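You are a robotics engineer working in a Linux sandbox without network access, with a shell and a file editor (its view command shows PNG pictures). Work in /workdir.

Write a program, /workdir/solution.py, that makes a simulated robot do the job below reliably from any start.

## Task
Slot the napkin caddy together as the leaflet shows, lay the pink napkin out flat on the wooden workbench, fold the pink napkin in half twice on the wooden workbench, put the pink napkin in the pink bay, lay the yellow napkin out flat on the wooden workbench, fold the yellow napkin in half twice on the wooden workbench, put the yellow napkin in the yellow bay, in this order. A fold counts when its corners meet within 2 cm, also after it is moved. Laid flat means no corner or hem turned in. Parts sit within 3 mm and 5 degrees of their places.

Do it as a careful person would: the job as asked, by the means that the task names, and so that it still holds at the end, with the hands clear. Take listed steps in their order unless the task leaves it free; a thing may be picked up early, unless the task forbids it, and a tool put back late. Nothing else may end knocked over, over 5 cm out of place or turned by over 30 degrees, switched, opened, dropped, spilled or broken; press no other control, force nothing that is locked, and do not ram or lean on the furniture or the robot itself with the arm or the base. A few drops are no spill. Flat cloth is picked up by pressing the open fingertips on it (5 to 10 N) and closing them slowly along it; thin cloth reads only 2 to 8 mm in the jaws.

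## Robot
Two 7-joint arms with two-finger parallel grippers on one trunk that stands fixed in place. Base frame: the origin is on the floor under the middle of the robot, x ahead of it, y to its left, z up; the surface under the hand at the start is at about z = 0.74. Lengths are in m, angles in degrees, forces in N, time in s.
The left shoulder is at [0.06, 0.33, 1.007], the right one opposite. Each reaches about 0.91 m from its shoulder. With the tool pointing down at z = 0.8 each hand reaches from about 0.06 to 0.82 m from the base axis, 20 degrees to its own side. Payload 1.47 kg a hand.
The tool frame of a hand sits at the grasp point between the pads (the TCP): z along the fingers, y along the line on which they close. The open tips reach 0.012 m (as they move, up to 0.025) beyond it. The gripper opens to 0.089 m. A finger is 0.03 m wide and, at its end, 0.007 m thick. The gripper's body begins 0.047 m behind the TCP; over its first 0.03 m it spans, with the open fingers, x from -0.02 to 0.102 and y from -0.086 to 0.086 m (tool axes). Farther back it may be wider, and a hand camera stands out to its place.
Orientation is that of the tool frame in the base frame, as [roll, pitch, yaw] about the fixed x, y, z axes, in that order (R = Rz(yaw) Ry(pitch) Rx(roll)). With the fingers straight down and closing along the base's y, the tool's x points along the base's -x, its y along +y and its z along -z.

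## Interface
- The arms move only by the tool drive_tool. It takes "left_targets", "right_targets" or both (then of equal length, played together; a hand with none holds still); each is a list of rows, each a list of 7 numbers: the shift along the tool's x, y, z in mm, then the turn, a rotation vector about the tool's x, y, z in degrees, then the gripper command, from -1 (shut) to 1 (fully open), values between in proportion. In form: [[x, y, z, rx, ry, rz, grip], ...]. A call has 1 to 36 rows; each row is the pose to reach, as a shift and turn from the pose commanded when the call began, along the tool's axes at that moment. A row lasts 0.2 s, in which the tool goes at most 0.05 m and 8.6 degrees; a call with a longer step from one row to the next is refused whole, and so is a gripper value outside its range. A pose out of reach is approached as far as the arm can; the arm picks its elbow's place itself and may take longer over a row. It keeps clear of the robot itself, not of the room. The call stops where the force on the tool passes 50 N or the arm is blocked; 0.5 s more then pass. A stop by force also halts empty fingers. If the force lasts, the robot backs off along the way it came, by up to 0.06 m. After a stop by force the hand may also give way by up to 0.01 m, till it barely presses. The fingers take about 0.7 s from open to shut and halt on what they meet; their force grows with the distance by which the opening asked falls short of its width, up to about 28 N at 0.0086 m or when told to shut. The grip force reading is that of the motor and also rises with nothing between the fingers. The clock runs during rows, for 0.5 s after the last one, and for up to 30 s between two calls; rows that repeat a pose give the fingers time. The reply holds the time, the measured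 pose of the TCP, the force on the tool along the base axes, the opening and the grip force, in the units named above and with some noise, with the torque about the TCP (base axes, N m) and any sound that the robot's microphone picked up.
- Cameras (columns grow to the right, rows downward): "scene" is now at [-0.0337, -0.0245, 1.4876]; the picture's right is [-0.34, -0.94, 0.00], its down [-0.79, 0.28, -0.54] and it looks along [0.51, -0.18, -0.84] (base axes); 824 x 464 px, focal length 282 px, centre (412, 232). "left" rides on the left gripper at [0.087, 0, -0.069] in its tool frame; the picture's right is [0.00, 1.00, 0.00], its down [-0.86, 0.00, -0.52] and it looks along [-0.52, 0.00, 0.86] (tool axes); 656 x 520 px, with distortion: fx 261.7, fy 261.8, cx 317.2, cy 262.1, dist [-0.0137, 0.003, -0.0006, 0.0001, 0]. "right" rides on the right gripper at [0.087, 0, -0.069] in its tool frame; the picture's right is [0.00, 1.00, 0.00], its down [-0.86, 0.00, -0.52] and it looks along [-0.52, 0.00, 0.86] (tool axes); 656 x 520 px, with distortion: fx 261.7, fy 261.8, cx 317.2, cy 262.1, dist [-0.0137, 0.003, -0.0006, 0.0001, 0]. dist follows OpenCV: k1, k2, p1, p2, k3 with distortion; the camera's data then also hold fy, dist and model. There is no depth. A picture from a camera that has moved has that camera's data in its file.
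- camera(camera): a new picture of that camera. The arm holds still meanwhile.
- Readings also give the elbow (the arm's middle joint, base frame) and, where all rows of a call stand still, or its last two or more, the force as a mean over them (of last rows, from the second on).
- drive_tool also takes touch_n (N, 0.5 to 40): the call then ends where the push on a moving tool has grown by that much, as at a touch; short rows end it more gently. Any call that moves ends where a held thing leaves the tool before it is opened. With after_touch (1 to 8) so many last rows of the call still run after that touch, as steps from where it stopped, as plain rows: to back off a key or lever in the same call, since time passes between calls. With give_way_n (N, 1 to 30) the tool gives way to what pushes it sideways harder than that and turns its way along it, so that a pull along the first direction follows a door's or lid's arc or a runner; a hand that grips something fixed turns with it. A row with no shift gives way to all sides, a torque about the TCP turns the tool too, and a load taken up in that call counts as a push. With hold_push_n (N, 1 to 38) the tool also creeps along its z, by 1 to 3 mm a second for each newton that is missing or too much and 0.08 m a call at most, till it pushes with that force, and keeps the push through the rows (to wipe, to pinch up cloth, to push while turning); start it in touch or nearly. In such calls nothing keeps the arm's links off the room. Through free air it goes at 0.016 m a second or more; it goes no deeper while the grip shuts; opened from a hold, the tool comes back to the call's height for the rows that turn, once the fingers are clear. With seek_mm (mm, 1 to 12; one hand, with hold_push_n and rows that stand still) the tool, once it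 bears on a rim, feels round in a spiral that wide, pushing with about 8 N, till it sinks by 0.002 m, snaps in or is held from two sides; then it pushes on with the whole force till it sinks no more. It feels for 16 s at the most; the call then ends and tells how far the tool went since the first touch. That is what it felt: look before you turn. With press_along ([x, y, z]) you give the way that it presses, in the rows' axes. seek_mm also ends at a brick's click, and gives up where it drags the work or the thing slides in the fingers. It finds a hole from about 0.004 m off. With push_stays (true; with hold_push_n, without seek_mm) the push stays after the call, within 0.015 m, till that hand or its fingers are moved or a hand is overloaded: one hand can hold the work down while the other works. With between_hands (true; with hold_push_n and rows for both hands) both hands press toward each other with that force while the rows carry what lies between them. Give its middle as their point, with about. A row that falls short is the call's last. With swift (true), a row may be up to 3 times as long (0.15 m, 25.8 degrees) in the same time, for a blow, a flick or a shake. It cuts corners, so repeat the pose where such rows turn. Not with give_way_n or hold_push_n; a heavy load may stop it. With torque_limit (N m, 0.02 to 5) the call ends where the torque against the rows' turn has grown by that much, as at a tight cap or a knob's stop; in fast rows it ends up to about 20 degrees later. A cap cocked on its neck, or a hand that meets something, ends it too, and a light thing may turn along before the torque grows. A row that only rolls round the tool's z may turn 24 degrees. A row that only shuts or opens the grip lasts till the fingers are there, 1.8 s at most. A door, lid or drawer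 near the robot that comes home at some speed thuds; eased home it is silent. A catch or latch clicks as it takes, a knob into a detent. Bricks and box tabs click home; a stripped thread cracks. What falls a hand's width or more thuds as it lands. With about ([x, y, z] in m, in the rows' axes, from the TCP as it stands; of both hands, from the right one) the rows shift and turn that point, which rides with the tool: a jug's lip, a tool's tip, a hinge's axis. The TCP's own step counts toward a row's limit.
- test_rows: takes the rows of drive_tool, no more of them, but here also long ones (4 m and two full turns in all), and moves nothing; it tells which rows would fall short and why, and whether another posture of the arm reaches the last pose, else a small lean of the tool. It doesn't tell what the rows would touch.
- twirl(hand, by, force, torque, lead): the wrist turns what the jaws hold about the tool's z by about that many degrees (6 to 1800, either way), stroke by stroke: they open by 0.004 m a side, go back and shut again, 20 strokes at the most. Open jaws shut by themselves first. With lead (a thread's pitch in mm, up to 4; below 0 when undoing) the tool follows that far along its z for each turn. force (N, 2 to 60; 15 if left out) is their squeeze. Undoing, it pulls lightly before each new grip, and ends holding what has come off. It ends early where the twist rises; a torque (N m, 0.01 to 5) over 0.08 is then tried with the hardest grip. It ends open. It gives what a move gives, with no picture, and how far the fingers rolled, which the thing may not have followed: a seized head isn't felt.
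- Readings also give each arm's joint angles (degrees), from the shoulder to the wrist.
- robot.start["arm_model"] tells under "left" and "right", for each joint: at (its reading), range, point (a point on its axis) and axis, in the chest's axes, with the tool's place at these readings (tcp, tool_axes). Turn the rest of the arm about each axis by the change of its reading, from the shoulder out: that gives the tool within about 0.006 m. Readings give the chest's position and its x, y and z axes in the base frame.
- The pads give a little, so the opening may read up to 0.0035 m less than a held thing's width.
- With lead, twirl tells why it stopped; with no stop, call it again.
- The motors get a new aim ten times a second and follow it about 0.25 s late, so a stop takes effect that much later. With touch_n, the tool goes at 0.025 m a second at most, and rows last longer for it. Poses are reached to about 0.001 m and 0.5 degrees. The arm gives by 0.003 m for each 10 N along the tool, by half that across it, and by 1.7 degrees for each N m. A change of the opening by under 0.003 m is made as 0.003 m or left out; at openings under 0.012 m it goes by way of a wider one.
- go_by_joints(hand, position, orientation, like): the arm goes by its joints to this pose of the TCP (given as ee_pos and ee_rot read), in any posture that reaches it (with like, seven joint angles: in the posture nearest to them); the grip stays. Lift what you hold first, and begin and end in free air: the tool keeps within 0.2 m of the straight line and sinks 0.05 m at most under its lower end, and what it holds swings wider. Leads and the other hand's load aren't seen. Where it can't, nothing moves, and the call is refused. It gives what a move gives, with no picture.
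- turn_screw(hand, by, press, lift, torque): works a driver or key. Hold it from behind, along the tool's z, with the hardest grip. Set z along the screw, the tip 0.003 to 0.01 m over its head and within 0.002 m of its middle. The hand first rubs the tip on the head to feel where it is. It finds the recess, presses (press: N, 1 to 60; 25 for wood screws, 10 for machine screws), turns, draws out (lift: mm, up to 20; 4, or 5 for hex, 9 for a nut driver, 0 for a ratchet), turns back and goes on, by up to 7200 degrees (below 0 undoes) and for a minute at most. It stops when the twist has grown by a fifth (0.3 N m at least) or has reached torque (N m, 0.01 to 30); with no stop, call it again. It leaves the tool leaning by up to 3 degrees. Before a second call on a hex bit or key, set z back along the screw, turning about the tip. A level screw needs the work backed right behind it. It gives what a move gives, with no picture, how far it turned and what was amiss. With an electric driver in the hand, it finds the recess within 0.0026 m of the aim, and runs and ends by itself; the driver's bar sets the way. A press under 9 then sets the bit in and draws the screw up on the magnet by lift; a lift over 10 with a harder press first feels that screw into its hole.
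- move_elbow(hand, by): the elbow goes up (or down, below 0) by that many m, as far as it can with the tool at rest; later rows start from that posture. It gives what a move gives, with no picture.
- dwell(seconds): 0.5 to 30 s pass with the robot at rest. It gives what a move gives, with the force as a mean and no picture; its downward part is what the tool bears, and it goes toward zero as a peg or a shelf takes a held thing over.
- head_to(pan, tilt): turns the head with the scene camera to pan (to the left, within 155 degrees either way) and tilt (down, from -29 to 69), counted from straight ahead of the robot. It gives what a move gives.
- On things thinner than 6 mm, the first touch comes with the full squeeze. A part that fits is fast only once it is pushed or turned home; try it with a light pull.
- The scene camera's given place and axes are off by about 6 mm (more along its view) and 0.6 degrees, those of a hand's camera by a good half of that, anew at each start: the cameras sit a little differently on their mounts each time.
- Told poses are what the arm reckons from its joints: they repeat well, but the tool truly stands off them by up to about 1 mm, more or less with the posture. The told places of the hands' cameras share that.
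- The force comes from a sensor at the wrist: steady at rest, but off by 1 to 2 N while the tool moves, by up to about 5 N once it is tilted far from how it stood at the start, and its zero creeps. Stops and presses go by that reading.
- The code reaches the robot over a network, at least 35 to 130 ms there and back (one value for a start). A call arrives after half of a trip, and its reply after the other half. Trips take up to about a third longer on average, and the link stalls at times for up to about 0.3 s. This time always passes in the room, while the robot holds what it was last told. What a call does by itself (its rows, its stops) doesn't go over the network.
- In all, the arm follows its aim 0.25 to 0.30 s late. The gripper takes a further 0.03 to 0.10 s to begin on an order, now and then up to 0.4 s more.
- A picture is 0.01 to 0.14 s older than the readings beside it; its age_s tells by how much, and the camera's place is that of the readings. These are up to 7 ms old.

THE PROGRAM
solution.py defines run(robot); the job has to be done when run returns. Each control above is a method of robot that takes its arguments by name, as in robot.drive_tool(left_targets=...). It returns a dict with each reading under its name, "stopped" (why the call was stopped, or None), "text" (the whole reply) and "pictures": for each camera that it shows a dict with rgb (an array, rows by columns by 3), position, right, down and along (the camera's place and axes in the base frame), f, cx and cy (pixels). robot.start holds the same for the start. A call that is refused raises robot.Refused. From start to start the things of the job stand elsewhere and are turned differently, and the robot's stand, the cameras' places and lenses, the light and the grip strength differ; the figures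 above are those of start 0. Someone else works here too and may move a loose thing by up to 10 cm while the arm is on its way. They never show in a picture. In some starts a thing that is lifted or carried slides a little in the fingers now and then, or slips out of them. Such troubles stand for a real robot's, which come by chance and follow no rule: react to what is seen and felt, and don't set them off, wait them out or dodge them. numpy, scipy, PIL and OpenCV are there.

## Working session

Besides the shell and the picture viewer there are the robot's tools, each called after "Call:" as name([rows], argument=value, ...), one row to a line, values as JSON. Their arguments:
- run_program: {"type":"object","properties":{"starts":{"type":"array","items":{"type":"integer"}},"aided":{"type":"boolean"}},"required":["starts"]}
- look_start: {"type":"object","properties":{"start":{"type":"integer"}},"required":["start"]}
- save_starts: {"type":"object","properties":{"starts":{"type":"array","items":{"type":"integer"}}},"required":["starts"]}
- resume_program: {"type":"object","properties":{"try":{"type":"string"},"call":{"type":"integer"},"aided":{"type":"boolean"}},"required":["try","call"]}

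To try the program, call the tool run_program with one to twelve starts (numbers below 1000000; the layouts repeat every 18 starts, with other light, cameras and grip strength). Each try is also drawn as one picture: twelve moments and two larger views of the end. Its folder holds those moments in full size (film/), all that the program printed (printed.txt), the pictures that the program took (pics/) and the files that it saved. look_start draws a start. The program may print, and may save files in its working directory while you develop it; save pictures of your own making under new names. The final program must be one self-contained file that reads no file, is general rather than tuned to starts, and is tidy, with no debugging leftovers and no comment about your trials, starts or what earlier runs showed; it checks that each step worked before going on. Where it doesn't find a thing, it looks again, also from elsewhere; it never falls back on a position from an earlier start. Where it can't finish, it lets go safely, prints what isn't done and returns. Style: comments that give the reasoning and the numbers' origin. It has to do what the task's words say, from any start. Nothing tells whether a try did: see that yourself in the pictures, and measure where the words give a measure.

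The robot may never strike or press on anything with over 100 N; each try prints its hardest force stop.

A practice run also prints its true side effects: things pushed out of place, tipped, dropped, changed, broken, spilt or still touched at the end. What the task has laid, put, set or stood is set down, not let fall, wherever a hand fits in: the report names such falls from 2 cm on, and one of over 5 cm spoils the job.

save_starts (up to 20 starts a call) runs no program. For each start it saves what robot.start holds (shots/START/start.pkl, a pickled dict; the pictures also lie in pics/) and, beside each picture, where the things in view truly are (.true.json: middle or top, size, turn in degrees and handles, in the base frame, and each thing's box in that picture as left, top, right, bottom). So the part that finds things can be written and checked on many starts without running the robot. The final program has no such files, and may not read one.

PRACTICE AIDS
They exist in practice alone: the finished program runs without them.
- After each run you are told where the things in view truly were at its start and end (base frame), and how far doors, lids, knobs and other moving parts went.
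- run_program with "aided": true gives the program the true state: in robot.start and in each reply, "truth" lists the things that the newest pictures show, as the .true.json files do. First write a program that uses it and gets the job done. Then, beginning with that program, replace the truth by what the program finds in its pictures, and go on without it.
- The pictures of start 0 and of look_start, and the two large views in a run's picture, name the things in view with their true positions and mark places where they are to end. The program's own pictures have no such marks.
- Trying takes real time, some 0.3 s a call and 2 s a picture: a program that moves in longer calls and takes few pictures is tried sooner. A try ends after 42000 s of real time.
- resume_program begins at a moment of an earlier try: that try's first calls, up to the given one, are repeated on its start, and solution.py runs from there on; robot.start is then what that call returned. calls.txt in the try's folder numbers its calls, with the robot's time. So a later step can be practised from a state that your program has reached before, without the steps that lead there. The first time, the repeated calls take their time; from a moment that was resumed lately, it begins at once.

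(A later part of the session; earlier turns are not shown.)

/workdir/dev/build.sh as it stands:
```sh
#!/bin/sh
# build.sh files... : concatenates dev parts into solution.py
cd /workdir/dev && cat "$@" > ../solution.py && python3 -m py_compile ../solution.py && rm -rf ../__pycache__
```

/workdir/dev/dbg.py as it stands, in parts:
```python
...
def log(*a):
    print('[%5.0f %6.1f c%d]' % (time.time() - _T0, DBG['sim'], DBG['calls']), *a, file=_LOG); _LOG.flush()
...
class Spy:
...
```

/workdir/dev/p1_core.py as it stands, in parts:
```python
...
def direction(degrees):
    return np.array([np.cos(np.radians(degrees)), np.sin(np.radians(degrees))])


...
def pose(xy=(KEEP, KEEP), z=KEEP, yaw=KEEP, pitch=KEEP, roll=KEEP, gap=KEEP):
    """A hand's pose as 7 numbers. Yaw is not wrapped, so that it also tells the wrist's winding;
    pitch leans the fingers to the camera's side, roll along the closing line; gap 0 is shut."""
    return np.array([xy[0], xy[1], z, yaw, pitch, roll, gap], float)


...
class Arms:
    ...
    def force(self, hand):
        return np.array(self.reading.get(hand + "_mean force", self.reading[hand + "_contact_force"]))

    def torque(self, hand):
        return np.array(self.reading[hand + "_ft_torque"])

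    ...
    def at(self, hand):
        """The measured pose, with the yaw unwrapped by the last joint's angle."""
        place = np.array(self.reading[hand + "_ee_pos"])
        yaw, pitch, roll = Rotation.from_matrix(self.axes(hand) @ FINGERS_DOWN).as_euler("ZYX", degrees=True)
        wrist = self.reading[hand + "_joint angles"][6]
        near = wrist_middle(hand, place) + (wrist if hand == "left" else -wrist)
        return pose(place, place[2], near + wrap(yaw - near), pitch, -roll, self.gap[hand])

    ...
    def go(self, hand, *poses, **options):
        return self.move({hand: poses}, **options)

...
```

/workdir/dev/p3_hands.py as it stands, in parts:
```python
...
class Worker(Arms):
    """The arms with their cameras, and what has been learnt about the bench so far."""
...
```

```bash
cd /workdir/dev; cat p5_assembly.py exp4.py dbg.py
```

```text
BENCH_MIDDLE, BENCH_HALF = (0.55, -0.2), np.array([0.4, 0.8])      # all that the arms can work on
LOOKOUTS = [("right", (0.5, -0.3)), ("left", (0.5, 0.1)), ("right", (0.45, -0.65))]
OVER_PARTS = 0.89           # fingertips reach 0.025 lower, and the tallest part stands up to 0.848


def nearer_hand(xy):
    return min(HANDS, key=lambda h: np.linalg.norm(SHOULDER[h] - xy[:2]))


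def places_to_try(worker, shape, last=None):
    """Where a thing may be: where it last was, else as the head sees it, else as the hands see it from high up."""
    if last is not None:
        yield last
    worker.park(*HANDS)
    yield search(worker.view("scene"), shape, BENCH_MIDDLE, BENCH_HALF, 0.005)[0]
    for hand, xy in LOOKOUTS:
        found, score = search(worker.look(hand, xy, 0.42, wound(hand, xy, 180)), shape, xy, np.array([0.35, 0.5]))
        if score > 0.5:
            yield found


def from_above(worker, frame, height, hand=None):
    """A picture of a thing with its length across the picture, where the lens sees farthest."""
    hand = hand or nearer_hand(frame.xy)
    return worker.look(hand, frame.xy, height, wound(hand, frame.xy, frame.yaw + 90, 180))


def base_in(view, guess):
    """The base as this picture shows it, or None. It is searched for anew if it isn't at the guess."""
    for attempt in range(2):
        frame, points = fit(view, BASE, guess)
        # Of 316 edge points, a hand with a part in it still leaves over 130 in view, on both bays.
        if len(points) > 110 and min((points[:, 0] > 0).sum(), (points[:, 0] < 0).sum()) > 25:
            return frame
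        if attempt == 0:
            guess, _ = search(view, BASE, guess.xy, 0.32)
    return None


def find_caddy(worker, hand=None):
    for guess in places_to_try(worker, BASE, worker.caddy):
        view = from_above(worker, guess, 0.3, hand)
        found = base_in(view, guess)
        if found is not None:
            worker.caddy = found
            return view
    raise Failed("the caddy's base was not found")


def calibrate_cameras(worker):
    """Each hand looks at the base from several sides and heights, also off its middle, or a turn of the
    camera could not be told from a turn of the base. If it is moved meanwhile, the pictures disagree."""
    plan = {"left": ((-0.12, 0.1, 90, 0.32), (0.12, 0.15, 90, 0.32), (0, 0, 90, 0.18), (0, 0.05, 15, 0.3), (0, 0.15, 185, 0.28)),
            "right": ((0.12, 0, -90, 0.3), (-0.12, 0, -90, 0.3), (0, 0, -90, 0.18), (0, -0.12, -180, 0.28), (0, 0, -270, 0.28))}
    for _ in range(3):
        find_caddy(worker)
        views = [worker.look(hand, worker.caddy.xy + [x, y], height, yaw) for hand in HANDS for x, y, yaw, height in plan[hand]]
        base, mounts, strain = calibrate(views, worker.caddy)
        log('CAL', base.origin, base.yaw, mounts, strain)
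        if strain < 1.5:
            worker.mounts.update(mounts)
            worker.caddy = Frame.level(base.xy, BASE_Z, base.yaw)
            return
    raise Failed("the hand cameras could not be calibrated")


def find_side(worker):
    """A side that stands beside the base, with its grooves toward its frame's +y."""
    for guess in places_to_try(worker, SIDE, worker.last_seen.get(SIDE)):
        view = from_above(worker, guess, 0.28)
        guess, _ = search(view, SIDE, guess.xy, 0.3, 0.003)
        frame, points = max((fit(view, SIDE, guess.nudged([0, 0, 0, 0, 0, turn])) for turn in (0, 180)), key=lambda f: len(f[1]))
        log('side', frame.origin, frame.yaw, len(points))
        if len(points) > 0.65 * len(SIDE.edges) and abs(worker.caddy.into(frame.origin)[1]) > SIDE_Y + 0.01:
            worker.last_seen[SIDE] = frame
            return frame
    raise Failed("a side was not found")


def board_in(view, shape, guess, reach):
    """A board that stands in its tray near the guess, or None. Its top must show on both faces."""
    frame, _ = fit(view, shape, guess, reaches=(reach, 0.005, 0.003))
    top = edge_hits(view, shape, frame, 0.003)[0]
    top = top[top[:, 2] > 0]
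    log(shape.name, frame.origin, frame.yaw, (top[:, 1] > 0).sum(), (top[:, 1] < 0).sum())
    return frame if min((top[:, 1] > 0).sum(), (top[:, 1] < 0).sum()) > 12 else None


def find_board(worker, shape):
    """The divider, or the nearer of the end boards that are left in the tray."""
    for guess in places_to_try(worker, DIVIDER, worker.last_seen.get(DIVIDER)):
        xy = guess.xy - [BOARD_PITCH, 0]
        hand = nearer_hand(xy)
        inward = 90 if hand == "left" else -90          # the camera leads, which saves reach
        view = worker.look(hand, xy, 0.34, inward)
        tray, score = search(view, BOARD_TRAY, xy, 0.25)
        log('tray', tray.origin, tray.yaw, score)
        if score < 0.65:
            continue
        slots = [tray.nudged([1000 * BOARD_PITCH * k, 0, 0, 0, 0, 90]) for k in (-1, 0, 1)]
        worker.last_seen[DIVIDER] = slots[2]
        for slot in slots[2:] if shape is DIVIDER else slots[:2]:
            view = worker.look(hand, slot.xy, 0.27, inward + wrap(slot.yaw - 90, 180))
            frame = board_in(view, shape, slot, 0.018)
            if frame is not None:
                return frame
    raise Failed("the " + shape.name + " was not found")


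def grip_pose(hand, shape, frame, flip, pitch, gap=0.0):
    """Over a part's middle, with the fingertips 20 mm down its faces."""
    return pose(frame.xy, frame.origin[2] + shape.height + 0.005, wound(hand, frame.xy, frame.yaw + flip), pitch, 0, gap)


def choose_grip(shape, source, targets):
    """The hand, way round and lean that reach both the part and one of its places, as upright as may be."""
    options = []
    for target, hand, flip, pitch in itertools.product(targets, HANDS, (0, 180), (0, 10, 20, 30, 40, 50)):
        take, put = (grip_pose(hand, shape, frame, flip, pitch) for frame in (source, target))
        if all(reachable(hand, pose(q, z, *q[3:])) for q in (take, put) for z in (q[2], TRAVEL_Z)):
            winding = max(abs(q[3] - wrist_middle(hand, q)) for q in (take, put))
            spare = min(reach_left(hand, q) for q in (take, put))
            cost = pitch + abs(put[3] - take[3]) / 4 + winding / 20 - 200 * min(spare, 0.05)
            options.append((cost, len(options), (target, hand, flip, pitch)))
    if not options:
        raise Failed("no hand reaches both the " + shape.name + " and its place")
    return min(options)[2]


def holds(worker, hand, shape):
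    return abs(worker.opening(hand) - shape.thickness) < 0.003


def take_part(worker, hand, shape, frame, flip, pitch):
    """Looks once more from just above, then grips. Returns the part's frame in the grip, or None."""
    worker.park(other(hand))
    grip = grip_pose(hand, shape, frame, flip, pitch, 0.03)
    worker.travel({hand: pose(grip, OVER_PARTS, *grip[3:])})
    view = worker.view(hand)
    if shape is SIDE:
        frame, points = fit(view, SIDE, frame)
        frame = frame if len(points) > 90 else None
    else:
        frame = board_in(view, shape, frame, 0.008)
    if frame is None:
        return None
    grip = grip_pose(hand, shape, frame, flip, pitch, 0.03)
    worker.go(hand, pose(grip, OVER_PARTS, *grip[3:]))
    if not worker.go(hand, grip, step=0.01, touch_n=8):
        worker.still({hand: [0, 0]})
        if holds(worker, hand, shape):
            return frame
    worker.still({hand: [0.03]})
    worker.go(hand, pose(z=OVER_PARTS))
    return None


def tool_pose(near, tool):
    """A tool frame as a pose, wound like the pose given."""
    yaw, pitch, roll = Rotation.from_matrix(tool.axes @ FINGERS_DOWN).as_euler("ZYX", degrees=True)
    return pose(tool.xy, tool.origin[2], near[3] + wrap(yaw - near[3]), pitch, -roll, 0)


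def sight(worker, hand, shape, held, place):
    """Holds the part over a bay, where it stands out, and measures it and the base in one picture, so
    that the camera's own error drops out. held is the part as it would lie for the present tool pose.
    Returns the tool pose that seats the part."""
    for attempt in range(4):
        target = place(worker.caddy)
        seat = worker.tool(hand).carried(held, target)
        middle = worker.caddy.into(target.origin)
        if shape is SIDE:
            spot, model = worker.caddy.out(middle * [1, 0.6, 1]), SIDE
        else:
            # The end under the camera has to be seen against the bay, not against a side.
            bay = 1 if middle[0] > 0 else -1
            spot = worker.caddy.out([bay * (0.13 if middle[0] else 0.04), 0, 0]) - 0.06 * np.append(unit(seat.axes[:2, 0]), 0)
            model = board_shape(shape.name, shape.height, "teal" if shape is DIVIDER else "wood on " + ("pink", "yellow")[bay > 0])
        over = Frame(seat.origin + spot - target.origin + [0, 0, 0.045], seat.axes)
        before, goal = worker.tool(hand), tool_pose(worker.at(hand), over)
        goal[3] = wound(hand, goal, goal[3])
        clear = goal[2] if shape is SIDE or np.linalg.norm(before.xy - goal[:2]) < 0.1 else TRAVEL_Z
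        worker.go(hand, pose(z=clear), pose(goal, clear, *goal[3:]), goal, goal, goal, step=0.03)
        if not holds(worker, hand, shape):
            return None
        held = held.carried(before, worker.tool(hand))
        view = worker.view(hand)
        base = base_in(view, worker.caddy)
        if base is None:
            raise Failed("base lost")
        moved = np.linalg.norm(base.xy - worker.caddy.xy)
        log('base', (worker.caddy.into(base.origin) * 1000).round(2), base.yaw - worker.caddy.yaw)
        worker.caddy = base
        if moved > 0.015:
            continue
        doubt = (10, 1, 3, 0, 3, 0.5) if shape is SIDE else (10, 1, 0, 0, 0, 0.5)
        found, points = fit(view, model, held, doubt, (0.012, 0.003, 0.0012))
        log('held', (held.into(found.origin) * 1000).round(2), Rotation.from_matrix(held.axes.T @ found.axes).as_rotvec(degrees=True).round(2), len(points), (np.abs(points[:, 0]) > 0.087).sum())
        return found
    raise Failed("the base keeps moving")


def fit_part(worker, shape, source, places):
    """Takes a part and seats it at one of the places (functions of the base's frame)."""
    targets = [place(worker.caddy) for place in places]
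    target, hand, flip, pitch = choose_grip(shape, source, targets)
    place = places[targets.index(target)]
    log('GRIP', shape.name, hand, flip, pitch)
    held = take_part(worker, hand, shape, source, flip, pitch)
    if held is None:
        return None
    before = worker.tool(hand)
    worker.go(hand, pose(z=worker.at(hand)[2] + 0.02), step=0.01)
    for attempt in range(4):
        held = sight(worker, hand, shape, held.carried(before, worker.tool(hand)), place)
        if held is None:
            raise Failed("dropped")
        before = worker.tool(hand)
        seat = tool_pose(worker.at(hand), before.carried(held, place(worker.caddy)))
        rim = 0.024 if shape is SIDE else 0.032
        above = pose(seat, seat[2] + rim + 0.004, *seat[3:])
        worker.go(hand, pose(seat, KEEP, *seat[3:]), step=0.03)
        worker.go(hand, above)
        log('above', (worker.at(hand) - seat) * [1000, 1000, 1000, 1, 1, 1, 1])
        stop = worker.go(hand, pose(seat, seat[2] - 0.004, *seat[3:]), step=0.004, touch_n=8)
        log('down', (worker.at(hand) - seat) * [1000, 1000, 1000, 1, 1, 1, 1])
        down = (tool_axes(seat).T @ [0, 0, -1]).tolist()
        if worker.at(hand)[2] - seat[2] > rim - 0.008:
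            worker.view(hand)
            worker.still({hand: [0] * 2}, hold_push_n=14, seek_mm=3, press_along=down)
            log('sought', (worker.at(hand) - seat) * [1000, 1000, 1000, 1, 1, 1, 1])
        if worker.at(hand)[2] - seat[2] < rim - 0.008:
            worker.still({hand: [0] * 6}, hold_push_n=15, press_along=down)
            log('pushed', (worker.at(hand) - seat) * [1000, 1000, 1000, 1, 1, 1, 1])
            break
        worker.view(hand)
        worker.go(hand, pose(z=seat[2] + 0.045))
    else:
        raise Failed("no fit")
    worker.still({hand: [0.03]})
    worker.go(hand, pose(z=seat[2] + 0.03))
    worker.view(hand)
    worker.still({hand: [0]})
    worker.go(hand, pose(z=seat[2] + 0.01), step=0.004, touch_n=8)
    log('top', (worker.at(hand) - seat) * [1000, 1000, 1000, 1, 1, 1, 1])
    worker.go(hand, pose(z=OVER_PARTS + 0.01, gap=KEEP))
    return place


def assemble(worker):
    calibrate_cameras(worker)

    def at(x, y, yaw):
        return lambda base: base.nudged([1000 * x, 1000 * y, 0, 0, 0, yaw])
    for shape, spots in ((SIDE, [(0, -SIDE_Y, [0]), (0, SIDE_Y, [180])]), (END_BOARD, [(END_X, 0, [90, -90]), (-END_X, 0, [90, -90])]), (DIVIDER, [(0, 0, [90, -90])])):
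        for attempt in range(6):
            source = find_side(worker) if shape is SIDE else find_board(worker, shape)
            places = {at(x, y, yaw): (x, y, yaws) for x, y, yaws in spots for yaw in yaws}
            done = fit_part(worker, shape, source, list(places))
            if done:
                spots.remove(places[done])
            if not spots:
                break
        else:
            raise Failed("no " + shape.name)
def run(robot):
    robot=Spy(robot); w=Worker(robot); w.caddy=None; w.last_seen={}
    try: assemble(w)
    except Failed as e: print('FAILED',e)
    w.park(*HANDS); w.view('scene')

# ---- development only ----
import pickle, time, json
np.set_printoptions(precision=4, suppress=True, linewidth=200)
_LOG = open('log.txt', 'a')
_T0 = time.time()
DBG = {'n': 0, 'truth': None, 'sim': 0, 'calls': 0, 'all': {}}
def log(*a):
    print('[%5.0f %6.1f c%d]' % (time.time() - _T0, DBG['sim'], DBG['calls']), *a, file=_LOG); _LOG.flush()
def TR(name):
    return (TRS(name) or [None])[0]
def TRS(name):
    return DBG['all'].get(name, [])
def _note(tr):
    DBG['truth'] = tr
    for n in {t['name'] for t in tr or []}: DBG['all'][n] = [t for t in tr if t['name'] == n]
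class Spy:
    def __init__(s, r):
        s._r = r; s.start = r.start; s.Refused = r.Refused; _note(r.start.get('truth')); s.last = r.start
    def __getattr__(s, name):
        f = getattr(s._r, name)
        def g(**kw):
            out = f(**kw); DBG['calls'] += 1
            if 'truth' in out: _note(out['truth'])
            if 'time_s' in out: DBG['sim'] = out['time_s']; s.last = out
            if name == 'camera':
                DBG['n'] += 1
                p = dict(out['pictures'][kw['camera']]); rgb = p.pop('rgb')
                nm = 'v%03d' % DBG['n']
                cv2.imwrite(nm + '.png', rgb[:, :, ::-1])
                pickle.dump({'cam': p, 'name': kw['camera'], 'truth': out.get('truth'), 'state': {k: v for k, v in s.last.items() if k not in ('pictures', 'truth', 'text')}}, open(nm + '.pkl', 'wb'))
                log('   pic', nm, kw['camera'])
            elif name in ('drive_tool', 'go_by_joints'):
                hs = [h for h in HANDS if h + '_targets' in kw or kw.get('hand') == h]
                log('  ', {k: v for k, v in kw.items() if 'targets' not in k} or '', *['%s%s%s F%s o%.4f j7=%.0f' % (h[0], out[h + '_ee_pos'], out[h + '_ee_rot'], out.get(h + '_mean force', out[h + '_contact_force']), out[h + '_opening'], out[h + '_joint angles'][6]) for h in hs], out['stopped'] or '', *[l for l in out['text'].split('\n') if ':' not in l or 'sound' in l or 'short' in l])
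            return out
        return g
```

```bash
cd /workdir/dev; cat p6_outline.py; cat exp1.py; cat exp2.py; cat xlib.py tools.py sheet.py mont.py t1.py
```

```text
NAPKIN = 0.25               # side of a napkin, measured on one lying flat
DOT_PITCH = 0.00884         # its dots form a square lattice that runs along the diagonals


def fit_line(points):
    """Middle, direction (first to last point) and scatter of a run of points."""
    middle = points.mean(0)
    _, spread, axes = np.linalg.svd(points - middle, full_matrices=False)
    along = axes[0] * np.sign(axes[0] @ (points[-1] - points[0]) or 1.0)
    return middle, along, spread[1] / np.sqrt(len(points))


def crossing(point_a, along_a, point_b, along_b):
    return point_a + along_a * np.linalg.lstsq(np.column_stack([along_a, -along_b]), point_b - point_a, rcond=None)[0][0]


class Outline:
    """A napkin's silhouette on a top view: points 1 mm apart, anticlockwise from above."""

    def __init__(self, top, mask):
        self.top, self.mask = top, mask
        contour = max(cv2.findContours(mask.astype(np.uint8), cv2.RETR_EXTERNAL, cv2.CHAIN_APPROX_NONE)[0], key=len)
        points = top.place(ndimage.gaussian_filter1d(contour[:, 0, ::-1].astype(float), 1.2, axis=0, mode="wrap"))
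        following = np.roll(points, -1, 0)
        area = np.sum(points[:, 0] * following[:, 1] - points[:, 1] * following[:, 0]) / 2
        points = points if area > 0 else points[::-1]
        loop = np.vstack([points, points[:1]])
        run = np.concatenate([[0], np.cumsum(np.linalg.norm(np.diff(loop, axis=0), axis=1))])
        self.points = np.column_stack([np.interp(np.arange(0, run[-1], 0.001), run, c) for c in loop.T])
        self.area = mask.sum() * top.cell ** 2
        self.middle = top.grid[mask].mean(0)
        self.whole = not (ndimage.binary_dilation(mask, iterations=3) & ~top.seen).any()

    def run(self, start, stop):
        return self.points[np.arange(start, stop, 1 if stop > start else -1) % len(self.points)]

    def hem(self, index, reach=14):
        """The point of the outline at an index, and the outward normal there."""
        middle, along, _ = fit_line(self.run(index - reach, index + reach + 1))
        return middle, np.array([along[1], -along[0]])

    def lattice(self, place, radius=0.011):
        """Direction (mod 90 degrees) and clearness of the dot lattice round a place."""
        offset = self.top.grid - place
        near = self.mask & (np.abs(offset).max(2) < 2.5 * radius)
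        near &= ndimage.binary_erosion(self.mask, iterations=2)
        if near.sum() < 100:
            return 0.0, 0.0
        offset = offset[near]
        weight = np.exp(-(offset ** 2).sum(1) / (2 * radius ** 2))
        dots = self.dots[near] - np.average(self.dots[near], weights=weight)
        angles = np.arange(0, 180, 3.0)
        along = offset @ direction(angles)
        # A raised patch looks coarser and a sloping one finer, so three pitches are tried.
        waves = np.max([np.abs((weight * dots) @ np.exp(2j * np.pi * along / (DOT_PITCH * k))) for k in (0.88, 1.0, 1.12)], 0)
        both = np.sqrt(waves[:30] * waves[30:]) / np.sqrt(weight.sum() * (weight * dots ** 2).sum())
        return angles[both.argmax()], both.max()

    def corners(self):
        """Every sharp bend of the outline, with how much it looks like a corner of the cloth itself."""
        red, green = hues(self.top.rgb, 0.6)
        self.dots = -np.abs(red - green)
        back, ahead = np.roll(self.points, 25, 0) - self.points, np.roll(self.points, -25, 0) - self.points
        opening = np.degrees(np.arctan2(ahead[:, 0] * back[:, 1] - ahead[:, 1] * back[:, 0], (back * ahead).sum(1))) % 360
        smooth = ndimage.gaussian_filter1d(opening, 3, mode="wrap")
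        found = []
        for index in np.flatnonzero((smooth == ndimage.minimum_filter1d(smooth, 41, mode="wrap")) & (smooth < 135)):
            first, second = fit_line(self.run(index - 10, index - 42)), fit_line(self.run(index + 10, index + 42))
            out = -unit(first[1] + second[1])
            near = self.run(index - 12, index + 13)
            index += int((near @ out).argmax()) - 12
            tip = self.points[index % len(self.points)]
            angle = np.degrees(np.arccos(np.clip(first[1] @ second[1], -1, 1)))
            rows, clear = self.lattice(tip - 0.024 * out)
            skew = [abs(wrap(heading(leg[1]) - rows - 45, 90)) for leg in (first, second)]
            found.append(dict(index=index % len(self.points), tip=tip, out=out, angle=angle, skew=skew, clear=clear,
                              blunt=(crossing(*first[:2], *second[:2]) - tip) @ out, rough=max(first[2], second[2])))
        return found


def napkin_outline(view, colour, centre, half, z, allowed=None):
    """The largest patch of a napkin's colour, with its white dots filled in; None if there is none."""
    top = TopView(view, centre, half, z)
    mask = colour_masks(top.rgb, top.wood)[colour] & top.seen
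    if allowed is not None:
        mask &= allowed(top.grid)
    mask = mask.astype(np.uint8)
    mask = cv2.morphologyEx(mask, cv2.MORPH_CLOSE, cv2.getStructuringElement(cv2.MORPH_ELLIPSE, (7, 7)))
    mask = cv2.morphologyEx(mask, cv2.MORPH_OPEN, np.ones((3, 3), np.uint8))
    labels, count = ndimage.label(mask)
    if count == 0:
        return None
    sizes = np.bincount(labels.ravel())[1:]
    if sizes.max() < 600:
        return None
    return Outline(top, ndimage.binary_fill_holes(labels == sizes.argmax() + 1))

TABLE=0.74
def fit_yaw(hand, xy, yaw, period=180., near=None):
    mid=wrist_middle(hand,xy)
    c=[yaw+period*k for k in range(-5,6) if abs(yaw+period*k-mid)<=168]
    return min(c,key=lambda y:abs(y-(mid if near is None else near)))
def look(A,xy,h=0.34):
    yaw=max(0,wrist_middle('left',xy)-170)
    q=pose(xy,0,yaw,13,0,FULL_GAP); q[:3]=np.array([*xy,TABLE+h])-tool_axes(q)@CAMERA_IN_TOOL
    up=pose(z=max(A.at('left')[2],0.9))
    A.move({'left':[up,q],'right':[pose(z=max(A.at('right')[2],0.9)),pose([0.36,-0.33],1.02,-20,0,0,FULL_GAP)]},turn=22,step=0.06,swift=True)
    A.picture('left')
def pinch(A,spots,w=0.03,f=6):
    # spots: hand->(xy,yaw)
    A.move({h:[pose(xy,0.90,yaw,0,0,w),pose(z=0.83)] for h,(xy,yaw) in spots.items()},turn=22,step=0.06,swift=True)
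    A.move({h:[pose(xy,0.78,yaw,0,0),pose(z=0.768)] for h,(xy,yaw) in spots.items()},step=0.025)
    A.still({h:[w,w,w]+list(np.linspace(w,0.013,4)[1:])+[0] for h in spots},hold_push_n=f)
def corners(name):
    T=TR(name); c=np.array(T['own_corners']); log('TRUTH',c.tolist(),T['lies_open'],T['top_z']); return T,c
def run(robot):
    robot=Spy(robot); A=Arms(robot); N='pink napkin'
    bench=TR('wooden workbench'); x0=bench['top'][0]-0.39; yb=bench['top'][1]
    rng=np.random.default_rng(int(robot.start['pictures']['scene']['f']*10))
    mid=np.array([x0+0.14,yb+0.45])
    look(A,TR(N)['centre'][:2])
    for it in range(5):
        T,c=corners(N); m=np.array(T['centre']); out=np.array(T['corners'])
        if T['lies_open']>0.96: break
        vis=[np.linalg.norm(out-k,axis=1).min()<0.012 and 0.738<k[2]<0.755 for k in c]
        pairs=[(np.linalg.norm(c[i]-c[(i+1)%4]),i,(i+1)%4) for i in range(4) if vis[i] and vis[(i+1)%4]]
        pairs=[p for p in pairs if p[0]>0.19]
        if pairs:
            _,i,j=min(pairs,key=lambda p:abs(wrap(heading(c[p[1]]-c[p[2]])-30,180)))
            if not -50<heading(c[i]-c[j])<130: i,j=j,i
            e=unit((c[i]-c[j])[:2]); n=np.array([-e[1],e[0]]); sg=np.sign(n@(c[i]-m)[:2]); n=n*sg; th=heading(e)
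            pl=c[i,:2]-0.018*e-0.013*n; pr=c[j,:2]+0.018*e-0.013*n
            yl=fit_yaw('left',pl,th,near=th+180); yr=fit_yaw('right',pr,th,near=th-180 if th>0 else th)
            yl=th+180; yr=th-180
            if th<20: yr=th
            log('TWO',i,j,th,yl,yr,sg)
            pinch(A,{'left':(pl,yl),'right':(pr,yr)})
            half=0.25/2-0.018-0.002; m0=(pl+pr)/2
            def both(xy,z,a,half=half,roll=0):
                d=direction(a)*half
                return pose(xy+d,z,yl-th+a,0,0),pose(xy-d,z,yr-th+a,0,0)
            s=np.array([0,sg]); end=mid+s*(0.125-0.028)
            W=[both(m0-0.04*n,0.86,th,min(half,np.linalg.norm(pl-pr)/2)),both(m0-0.08*n,1.05,th)]
            k=int(abs(th)/15)+1
            W+=[both(m0-0.08*n+(end-s*0.30-m0+0.08*n)*t,1.05,th*(1-t)) for t in np.arange(1,k+1)/k]
            A.move({'left':[w[0] for w in W],'right':[w[1] for w in W]}); A.picture('scene'); corners(N)
            W=[both(end-s*0.30,1.0,0),both(end-s*0.2,0.90,0),both(end-s*0.08,0.80,0),both(end,0.772,0)]
            A.move({'left':[w[0] for w in W],'right':[w[1] for w in W]},step=0.03); corners(N)
            A.still({h:[0.03] for h in HANDS})
        else:
            d=np.linalg.norm(c[:,:2]-m[:2],axis=1)-1.0*(c[:,2]<0.738)-1.0*(c[:,2]>0.75)+np.array(vis); i=d.argmax()
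            u=unit((c[i]-m)[:2]); p=c[i,:2]-0.014*u; yaw=fit_yaw('left',p,heading(u)+90)
            sg=1 if u[1]>0 else -1; s=np.array([0,sg]); yaw2=yaw+wrap(90*sg-heading(u))
            log('ONE',i,u,yaw,yaw2)
            pinch(A,{'left':(p,yaw)})
            end=mid+s*0.16
            A.go('left',pose(m[:2],0.95),pose(end-s*0.36,1.13,yaw2)); A.picture('scene'); corners(N)
            A.go('left',pose(end-s*0.36,1.07),pose(end-s*0.24,0.94),pose(end-s*0.1,0.81),pose(end,0.772),step=0.035)
            A.still({'left':[0.03]})
        look(A,mid)
    T,c=corners(N)
    if T['lies_open']<0.96: print('not flat'); return
    # fold 1 along y
    o=np.argsort(c[:,1]); a=c[o[:2]]; b=c[o[2:]]; a=a[np.argsort(a[:,0]),:2]; b=b[np.argsort(b[:,0]),:2]
    e=unit(a[1]-a[0]); n=unit(b.mean(0)-a.mean(0)); th=heading(e)
    w=rng.choice([0.024,0.03,0.036]); H=rng.choice([0.07,0.09,0.11]); log('PARAM w,H',w,H)
    ins=w/2-0.002; depth=w-0.002
    pr=a[0]+0.02*e+ins*n; pl=a[1]-0.02*e+ins*n
    pinch(A,{'left':(pl,th+180),'right':(pr,th)},w=w); corners(N)
    qr=b[0]+0.02*e-depth*n; ql=b[1]-0.02*e-depth*n
    P={h:[pose(p+(q-p)*t,0.765+z) for t,z in ((0.1,0.45*H),(0.25,0.8*H),(0.5,H),(0.75,0.7*H),(0.92,0.3*H),(1,0.008))] for h,p,q in (('left',pl,ql),('right',pr,qr))}
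    A.move(P,step=0.025); A.picture('scene'); corners(N)
    A.still({h:[0.04] for h in HANDS}); corners(N)
    look(A,mid); T,c=corners(N)
    # fold 2 along x, far end toward the robot
    o=np.argsort(c[:,0]); near=c[o[:2],:2].mean(0); far=c[o[2:],:2].mean(0); e=unit(far-near); n=np.array([-e[1],e[0]])
    w=rng.choice([0.03,0.036]); H=rng.choice([0.07,0.09,0.11]); off=rng.choice([0.04,0.06]); log('PARAM2 w,H,off',w,H,off)
    p=far-off*n-(w/2-0.002)*e; q=near-off*n+(w-0.002)*e
    pinch(A,{'left':(p,heading(e)+90)},w=w); corners(N)
    A.go('left',*[pose(p+(q-p)*t,0.765+z) for t,z in ((0.1,0.45*H),(0.25,0.8*H),(0.5,H),(0.75,0.7*H),(0.92,0.35*H),(1,0.012))],step=0.025); A.picture('scene'); corners(N)
    A.still({'left':[0.04]}); corners(N)
    look(A,TR(N)['centre'][:2],0.25); corners(N)
def run(robot):
    robot=Spy(robot); A=Arms(robot); N='pink napkin'
    A.picture('left')
    def trial(i,kind,w,out,rel):
        T,c=corners(N); m=c.mean(0)[:2]
        e1=unit((c[(i+1)%4]-c[i])[:2]); e2=unit((c[(i-1)%4]-c[i])[:2])
        if kind=='diag': u=-unit(e1+e2); p=c[i,:2]-(w/2-out)*u
        else:
            if abs(e1[1])<abs(e2[1]): e1,e2=e2,e1
            u=-e1; p=c[i,:2]-(w/2-out)*u+0.015*e2
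        yaw=heading(u)+90
        if direction(yaw+180)@(p-m)<0: yaw+=180
        yaw=fit_yaw('left',p,yaw,360 if kind!='diag' else 180,near=A.at('left')[3]) if kind=='diag' or abs(wrap(yaw-wrist_middle('left',p)))<168 else fit_yaw('left',p,yaw)
        log('TRIAL',i,kind,w,out,rel)
        A.go('left',pose(p,0.85,yaw,0,0,w),turn=22,step=0.06,swift=True); A.go('left',pose(p,0.78,yaw,0,0),pose(z=0.768),step=0.03); A.picture('left')
        A.still({'left':[w,w]+list(np.linspace(w,0.013,3)[1:])+[0]},hold_push_n=6); corners(N,'pinched'); A.picture('left')
        A.go('left',pose(p+0.0*u,0.81),step=0.025); corners(N,'up'); A.picture('left')
        if rel=='low': A.go('left',pose(p+0.022*u,0.772),step=0.025)
        else: A.go('left',pose(p+0.018*u,0.792),step=0.025)
        A.still({'left':[0.045]}); corners(N,'released'); A.picture('left')
        A.go('left',pose(z=0.83)); corners(N,'after'); A.picture('left')
    trial(3,'edge',0.03,0.002,'high')
    trial(2,'edge',0.03,0.002,'high')
    trial(3,'diag',0.03,0.002,'high')
    trial(2,'edge',0.04,0.002,'low')
    trial(3,'edge',0.022,0.002,'low')

TABLE=0.74
def fit_yaw(hand, xy, yaw, period=180., near=None):
    mid=wrist_middle(hand,xy)
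    c=[yaw+period*k for k in range(-5,6) if abs(yaw+period*k-mid)<=168]
    return min(c,key=lambda y:abs(y-(mid if near is None else near)))
def corners(name,tag=''):
    T=TR(name); c=np.array(T['own_corners']); log('TRUTH',tag,c.tolist(),T['lies_open'],T['top_z']); return T,c
import pickle,glob,sys,os,re
exec(open('/workdir/dev/p1_core.py').read()); exec(open('/workdir/dev/p2_camera.py').read())
np.set_printoptions(precision=4, suppress=True, linewidth=200)
def load(f):
    d=pickle.load(open(f[:-4]+'.pkl','rb')); p=dict(d['cam']); p['rgb']=cv2.imread(f[:-4]+'.png')[:,:,::-1].copy(); d['pic']=p; d['view']=View(p,d['name']); return d
def thing(d,n):
    for t in d['truth'] or []:
        if t['name']==n: return t
def top(v,c,half,px,z=0.741):
    g=(np.arange(px)-px/2+0.5)*2*half/px
    X,Y=np.meshgrid(c[0]-g,c[1]-g,indexing='ij')
    uv=v.project(np.stack([X,Y,np.full_like(X,z)],-1)).astype(np.float32)
    return cv2.remap(v.rgb,uv[...,0],uv[...,1],cv2.INTER_LINEAR), lambda p:(int(px/2-(p[1]-c[1])*px/2/half),int(px/2-(p[0]-c[0])*px/2/half))
def grid(rows,out):
    w=max(sum(i.shape[1] for i in r) for r in rows if r)
    R=[np.hstack(r) for r in rows if r]
    cv2.imwrite(out,np.vstack([cv2.copyMakeBorder(r,0,2,0,w-r.shape[1],0) for r in R])[:,:,::-1])
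exec(open('/workdir/dev/tools.py').read())
# sheet.py px name cams runs...
px=int(sys.argv[1]); name=sys.argv[2]+' napkin'; cams=sys.argv[3].split(','); rows=[]
for r in sys.argv[4:]:
    rng=None
    if '@' in r: r,x=r.split('@'); rng=list(map(int,x.split('-')))
    row=[]
    for f in sorted(glob.glob(r+'/v*.png')):
        if rng and not rng[0]<=int(f[-7:-4])<=rng[1]: continue
        d=load(f); T=thing(d,name)
        if d['name'] not in cams or T is None: continue
        v=d['view']
        if T['top_z']>0.83:
            u=v.project(T['centre']); h=int(0.22*v.lens[0,0]/np.linalg.norm(v.frame.origin-T['centre']))
            im=cv2.resize(cv2.getRectSubPix(v.rgb,(2*h,2*h),tuple(map(float,u))),(px,px)); to=lambda p:tuple(int(a) for a in (v.project(p)-u+h)*px/2/h)
        else: im,to=top(v,T['centre'],0.2,px)
        for i,c in enumerate(T['own_corners']): cv2.circle(im,to(c),2,(0,0,255),-1); cv2.putText(im,str(i),to(c),0,0.4,(0,0,255),1)
        cv2.putText(im,r.split('start')[-1]+' '+f[-7:-4]+' %.2f'%T['lies_open'],(2,12),0,0.45,(0,255,0),1)
        row.append(im)
    n=1800//px
    rows+=[row[i:i+n] for i in range(0,len(row),n)]
grid(rows,'/workdir/dev/v.png')
import sys,cv2,numpy as np
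# usage: mont.py out cols scale files...
out,cols,sc=sys.argv[1],int(sys.argv[2]),float(sys.argv[3])
ims=[]
for f in sys.argv[4:]:
    crop=None
    if '@' in f: f,c=f.split('@'); crop=list(map(int,c.split(',')))
    im=cv2.imread(f)
    if crop: im=im[crop[1]:crop[3],crop[0]:crop[2]]
    im=cv2.resize(im,None,fx=sc,fy=sc,interpolation=cv2.INTER_CUBIC if sc>1 else cv2.INTER_AREA)
    cv2.putText(im,f.split('/')[-1][:-4],(3,14),0,0.5,(0,0,255),1)
    ims.append(im)
h=max(i.shape[0] for i in ims); w=max(i.shape[1] for i in ims)
ims=[cv2.copyMakeBorder(i,0,h-i.shape[0],0,w-i.shape[1],0) for i in ims]
while len(ims)%cols: ims.append(np.zeros_like(ims[0]))
cv2.imwrite(out,np.vstack([np.hstack(ims[i:i+cols]) for i in range(0,len(ims),cols)]))
exec(open('/workdir/dev/tools.py').read())
for p in ('p3_hands','p4_shapes'): exec(open(f'/workdir/dev/{p}.py').read())
import time
def draw(v,shape,fr,pts):
    im=cv2.resize(v.rgb,None,fx=2,fy=2)
    for P,c in ((shape.edges[:,:3],(255,0,0)),(pts,(0,255,0))):
        for u in v.project(fr.out(P)): cv2.circle(im,tuple((u*2+0.5).round().astype(int).tolist()),1,c,-1)
    return im
if __name__=='__main__':
  for r in ['010_start11','010_start12','010_start20']:
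    D=lambda n:load(f'runs/{r}/v{n:03d}.png')
    t=time.time(); sv=D(1)['view']
    for sh in (BASE,SIDE,BOARD_TRAY):
        b,s=search(sv,sh,(0.55,-0.2),np.array([0.4,0.75]),0.005); print(r,sh.name,b.origin,b.yaw,s,time.time()-t)
        if sh is BASE: base=b
    vs=[D(n)['view'] for n in (3,4,5,6,8,9,10,11)]
    base,m=calibrate(vs,base); print(base.origin,base.yaw,m,time.time()-t)
    for v in vs:
        f,p=fit(v,BASE,base); print('  ',v.camera,(base.into(f.origin)*1000).round(2),round(f.yaw-base.yaw,3),len(p),np.std(misses(v,f,edge_hits(v,BASE,f,0.001))).round(2))
    pickle.dump((base.origin,base.yaw,m),open(f'runs/{r}/cal.pk','wb'))
```

View /workdir/start0/pics/000_scene.png

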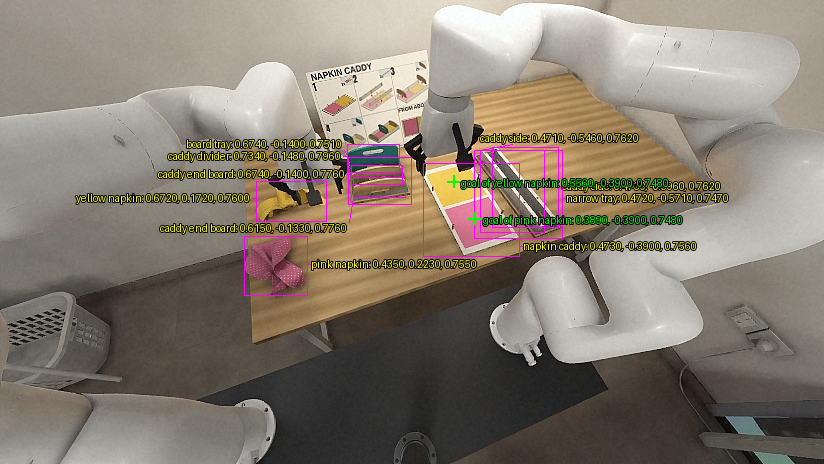

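```bash
cd /workdir; grep -n -A32 "GRIP end board left" runs/013_start32/log.txt | cut -c1-260 | head -60; ls runs/013_start32 runs/013_start32/film | head -80 | tr '\n' ' '
```

```text
120:[  289  153.0 c100] GRIP end board left 0 0
121-[  292  154.7 c101]     l[0.6477, 0.0205, 0.8901][179.9, -0.1, -102.9] F[-0.1, -0.3, -0.2] o0.0300 j7=-71 
122-[  293  154.7 c102]    pic v025 left
123-[  293  154.7 c102] end board [0.6475 0.0208 0.746 ] 76.9339288281515 34 43
124-[  295  155.6 c103]     l[0.6475, 0.0205, 0.8899][179.9, -0.1, -102.9] F[-0.3, -0.2, -0.3] o0.0300 j7=-71 
125-[  300  159.3 c104]    {'touch_n': 8} l[0.6473, 0.0208, 0.811][179.8, -0.1, -102.9] F[0.4, -0.1, 0.0] o0.0300 j7=-70 
126-[  303  160.5 c105]     l[0.6473, 0.0207, 0.8112][179.8, -0.1, -103.4] F[0.09, -0.15, 0.21] o0.0081 j7=-71 
127-[  305  161.7 c106]     l[0.6472, 0.0215, 0.8313][179.8, -0.1, -103.4] F[-0.1, 0.0, -0.7] o0.0081 j7=-71 
128-[  316  166.3 c107]     l[0.3923, -0.1807, 0.8568][-179.9, -0.1, -90.4] F[0.12, -0.39, -1.08] o0.0081 j7=-28 
129-[  317  166.3 c108]    pic v026 left
130-[  317  166.3 c108] base [ 0.45 -0.08  0.  ] 0.17191160847702078
131-[  317  166.3 c108] held [0.59 0.43 0.  ] [ 0.   -0.   -0.19] 54 10
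132-[  320  167.6 c109]     l[0.3564, -0.2412, 0.8561][-180.0, 0.0, -89.8] F[-0.2, 0.4, -1.0] o0.0081 j7=-21 
133-[  322  168.4 c110]     l[0.3558, -0.2431, 0.8504][179.9, -0.1, -89.9] F[0.0, -0.4, -0.9] o0.0081 j7=-21 
134-[  322  168.4 c110] above [-0.0912 -0.9359 37.2     0.0706  0.      0.1     0.    ]
135-[  329  170.8 c111]    {'touch_n': 8} l[0.3558, -0.2427, 0.828][-180.0, -0.6, -89.9] F[0.2, -0.2, 0.1] o0.0081 j7=-21 stopped in row 9 (left hand): the force on the tool changed by as much as was asked; the commanded pose now lies on the row's line, as far
136-[  329  170.8 c111] down [-0.0912 -0.5359 14.8     0.0706  0.5     0.2     0.    ]
137-[  335  172.6 c112]    {'hold_push_n': 15, 'press_along': [-0.001745328365898423, -0.00349064609865895, 0.9999923845803573]} l[0.3563, -0.2443, 0.8278][179.7, -0.6, -89.9] F[-1.65, 4.7, 12.35] o0.0081 j7=-21 
138-[  335  172.6 c112] pushed [ 0.4088 -2.1359 14.6     0.0706  0.5    -0.1     0.    ]
139-[  340  174.0 c113]     l[0.3562, -0.2441, 0.8277][179.7, -0.6, -89.9] F[-0.09, 0.06, 0.08] o0.0300 j7=-21 
140-[  341  174.8 c114]     l[0.3551, -0.2432, 0.8332][179.7, -0.1, -90.4] F[0.2, 0.2, -0.1] o0.0300 j7=-22 
141-[  342  174.8 c115]    pic v027 left
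142-[  346  176.0 c116]     l[0.3553, -0.2431, 0.8331][179.8, -0.1, -90.3] F[0.18, 0.11, -0.04] o0.0081 j7=-22 
143-[  351  177.3 c117]    {'touch_n': 8} l[0.3558, -0.244, 0.833][179.7, -0.2, -90.4] F[0.2, 0.1, -0.3] o0.0081 j7=-22 stopped in row 3 (left hand): the force on the tool changed by as much as was asked; the commanded pose now lies on the row's line, as far a
144-[  351  177.3 c117] top [-0.0912 -1.8359 19.8    -0.4294  0.1    -0.1     0.    ]
145-[  354  178.3 c118]     l[0.3548, -0.2429, 0.8992][179.6, 0.0, -90.4] F[-0.1, -0.3, -1.0] o0.0081 j7=-22 
146-[  356  179.2 c119]     l[0.3548, -0.2432, 0.9309][179.7, -0.2, -90.4] F[0.0, 0.0, -0.8] o0.0081 j7=-22 
147-[  364  182.7 c120]    {'hand': 'left', 'position': [0.27, 0.47, 1.0], 'orientation': [180.0, 0.0, -70.00000000000003], 'like': [np.float64(-33.69006752597978), 20, 0, 100, 0, 70, np.float64(-103.69006752597977)]} l[0.2709, 0.47, 1.0008][-179.8, 0.1, -70.1
148-[  368  184.7 c121]     l[0.27, 0.4702, 0.9995][-179.8, 0.0, -70.1] F[-0.1, -0.1, -0.8] o0.0081 j7=-103 
149-[  375  188.0 c122]    {'hand': 'right', 'position': [0.6885926633521373, -0.08405129951287632, 0.9931977238019026], 'orientation': [-179.99999999999997, -13.000000000000005, 90.00000000000003], 'like': [np.float64(21.368856229482336), 20, 0, 100, 0, 70, n
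150-[  381  190.8 c123]     r[0.6888, -0.0842, 0.9932][-179.9, -12.9, 90.0] F[-0.38, -0.06, -0.06] o0.0888 j7=-71 
151-[  382  190.8 c124]    pic v028 right
152-[  382  190.8 c124] tray [0.7052 0.0065 0.746 ] -13.999999999999998 1.0031097
runs/013_start32: calls.txt film film.png log.txt pics printed.txt solution.py v001.pkl v001.png v002.pkl v002.png v003.pkl v003.png v004.pkl v004.png v005.pkl v005.png v006.pkl v006.png v007.pkl v007.png v008.pkl v008.png v009.pkl v009.png v010.pkl v010.png v011.pkl v011.png v012.pkl v012.png v013.pkl v013.png v014.pkl v014.png v015.pkl v015.png v016.pkl v016.png v017.pkl v017.png v018.pkl v018.png v019.pkl v019.png v020.pkl v020.png v021.pkl v021.png v022.pkl v022.png v023.pkl v023.png v024.pkl v024.png v025.pkl v025.png v026.pkl v026.png v027.pkl v027.png v028.pkl v028.png v029.pkl v029.png v030.pkl v030.png v031.pkl v031.png v032.pkl v032.png v033.pkl v033.png v034.pkl v034.png v035.pkl v035.png v036.pkl v036.png 
```

```bash
cd /workdir; grep -E "GRIP|held|above|down|sought|pushed| top |base " runs/013_start21/log.txt runs/013_start29/log.txt runs/013_start32/log.txt | grep -E "GRIP|held|down|pushed|sought" | cut -d: -f2- | cut -c18-150
```

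```text
] GRIP side right 180 0
] held [-0.09  0.84 -0.15] [0.   0.11 0.08] 118 15
] down [ 0.7371  0.432  -0.1473  0.1089  0.1919  0.0002  0.    ]
] pushed [ 1.1371  0.432  -0.3473  0.1089  0.3919  0.0002  0.    ]
] GRIP side right 0 0
] held [ 0.21 -1.06  0.09] [ 0.   -0.1  -0.12] 108 12
] down [ 0.599   0.1066  0.1884 -0.0565  0.2007  0.1001  0.    ]
] pushed [ 0.699   0.2066  0.0884 -0.1565  0.2007  0.1001  0.    ]
0] GRIP end board left 0 0
8] held [0.2  0.55 0.  ] [ 0.    0.   -0.11] 44 10
1] down [ 0.5846 -0.6524 -0.2     0.1442 -0.1     0.1     0.    ]
2] pushed [ 0.5846 -0.9524 -0.3     0.1442 -0.1     0.2     0.    ]
4] GRIP end board right 180 10
7] GRIP end board right 180 10
0] GRIP end board right 180 10
3] GRIP end board right 180 10
6] GRIP end board right 180 10
] GRIP side right 180 0
] held [-0.65  0.71 -0.08] [0.   0.14 0.15] 128 20
] down [ 0.0369  0.3963 -0.2776 -0.1544  0.0613  0.0003  0.    ]
] pushed [ 0.3369  0.3963 -0.2776 -0.2544  0.0613 -0.0997  0.    ]
] GRIP side right 0 0
] held [ 0.7  -0.87 -0.24] [ 0.   -0.29 -0.07] 132 24
] down [ 0.1143  0.0794 -0.5435 -0.0854  0.1125 -0.1005  0.    ]
] pushed [ 0.4143  0.2794 -0.5435 -0.0854  0.1125 -0.1005  0.    ]
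0] GRIP end board left 0 0
1] held [-1.34  5.4   0.  ] [ 0.   -0.    4.56] 19 8
4] down [ 0.1492 -0.9485 25.5    -0.0256 -0.1    -0.1     0.    ]
6]    {'hold_push_n': 14, 'seek_mm': 3, 'press_along': [0.0, 0.0, 1.0]} l[0.238, -0.2945, 0.8288][179.6, 2.2, -91.6] F[-0.56, -0.04, 
6] sought [ 0.7492 -2.7485 15.6     0.3744 -2.2    -0.4     0.    ]
7] pushed [ 1.1492 -5.3485 15.2     0.2744 -1.9    -0.2     0.    ]
1] GRIP end board right 180 0
0] GRIP end board right 180 0
8] held [ 0.92  0.37 -0.  ] [0.   0.   0.13] 44 10
1] down [ 0.3581  0.1866  0.2     0.0339 -0.1    -0.1     0.    ]
2] pushed [ 1.3581  0.0866  0.1     0.0339 -0.1    -0.2     0.    ]
4] GRIP divider right 180 10
2] held [-0.28 -0.43 -0.  ] [-0.    0.    0.18] 92 10
5] down [ 1.0474  0.0787  0.     -0.181  -0.1     0.      0.    ]
6] pushed [ 2.9474 -0.0213  0.     -0.081  -0.1    -0.1     0.    ]
] GRIP side right 0 0
] held [0.63 1.02 0.02] [ 0.   -0.08 -0.08] 116 7
] down [-0.1645  0.5354  0.0159  0.1179  0.0218 -0.1001  0.    ]
] pushed [ 0.2355  0.6354 -0.0841  0.0179  0.0218 -0.0001  0.    ]
] GRIP side right 180 0
] held [-0.23 -1.77  0.03] [-0.    0.08 -0.03] 115 9
] down [ 0.5243  0.3311 -0.17    0.231   0.0152 -0.1001  0.    ]
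] pushed [ 0.7243  0.3311 -0.17    0.231   0.0152 -0.1001  0.    ]
0] GRIP end board left 0 0
8] held [0.59 0.43 0.  ] [ 0.   -0.   -0.19] 54 10
1] down [-0.0912 -0.5359 14.8     0.0706  0.5     0.2     0.    ]
2] pushed [ 0.4088 -2.1359 14.6     0.0706  0.5    -0.1     0.    ]
6] GRIP end board right 180 0
4] GRIP end board right 180 0
2] GRIP end board right 180 0
0] GRIP end board right 180 0
8] GRIP end board right 180 0
```

```bash
cd /workdir/dev; cat > exp6.py <<'EOF'
def run(robot):
    robot=Spy(robot); w=Worker(robot); hand='left'
    seat=w.at(hand)-np.array([-0.0000912,-0.0009359,0.0372,0.0706,0,0.1,0]); seat[6]=0
    rim=0.032
    al=np.append(direction(seat[3]),0); la=np.array([-al[1],al[0],0])
    def rel():
        d=w.at(hand)-seat; return np.array([d[:3]@al*1000,d[:3]@la*1000,d[2]*1000,d[3],d[4]]).round(2)
    def P(a,l,z,yaw=0):
        q=seat.copy(); q[:3]+=a*al/1000+l*la/1000+[0,0,z]; q[3]+=yaw; return q
    for a,l,yw in [(0,0,0),(1,0,0),(-1,0,0),(0,1,0),(0,-1,0),(1.7,0,0),(-1.7,0,0),(0,1.6,0),(0,-1.6,0),(0,0,0.6),(0,0,-0.9),(1,1,0.4),(-1.2,-1,0.3)]:
        q=P(a,l,rim+0.004,yw); w.go(hand,q,q,q,q); f0,t0=w.force(hand),w.torque(hand)
        def sig(tag):
            f,t=w.force(hand)-f0,w.torque(hand)-t0
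            log('R',(a,l,yw),tag,rel(),'F',np.array([f@al,f@la,f[2]]).round(2),'T',np.array([t@al,t@la,t[2]]).round(3)); return f[2]<0.6 and abs(t@la)<0.05
        q=P(a,l,rim-0.002,yw); w.go(hand,q,q,q,q,step=0.002); ok=sig('probe'); d=0.002
        for r in (0.9,1.5):
            if ok: break
            path=[P(a+r*np.cos(k*np.pi/4),l+r*np.sin(k*np.pi/4),rim-d-0.002*k/16,yw) for k in range(17)]; d+=0.0025
            q=P(a,l,rim-d,yw); w.go(hand,*path,q,q,q); ok=sig('wiggle%.1f'%r)
        if ok:
            w.go(hand,P(a,l,-0.002,yw),step=0.004,touch_n=8); sig('down')
        w.go(hand,pose(z=seat[2]+rim+0.012),step=0.01)
        if not ok:
            q=P(0,0,rim+0.004); w.go(hand,q,q); w.go(hand,P(0,0,-0.002),step=0.004,touch_n=8); sig('reset'); w.go(hand,pose(z=seat[2]+rim+0.012),step=0.01)
EOF
./build.sh p1_core.py p2_camera.py p3_hands.py dbg.py exp6.py; sed -n 105,113p ../runs/013_start32/calls.txt | cut -c1-200
```

```text
105 160.5 s drive_tool
106 161.7 s drive_tool
107 166.3 s drive_tool
108 166.3 s camera
109 167.6 s drive_tool
110 168.4 s drive_tool
111 170.8 s drive_tool
112 172.6 s drive_tool
113 174.0 s drive_tool
```

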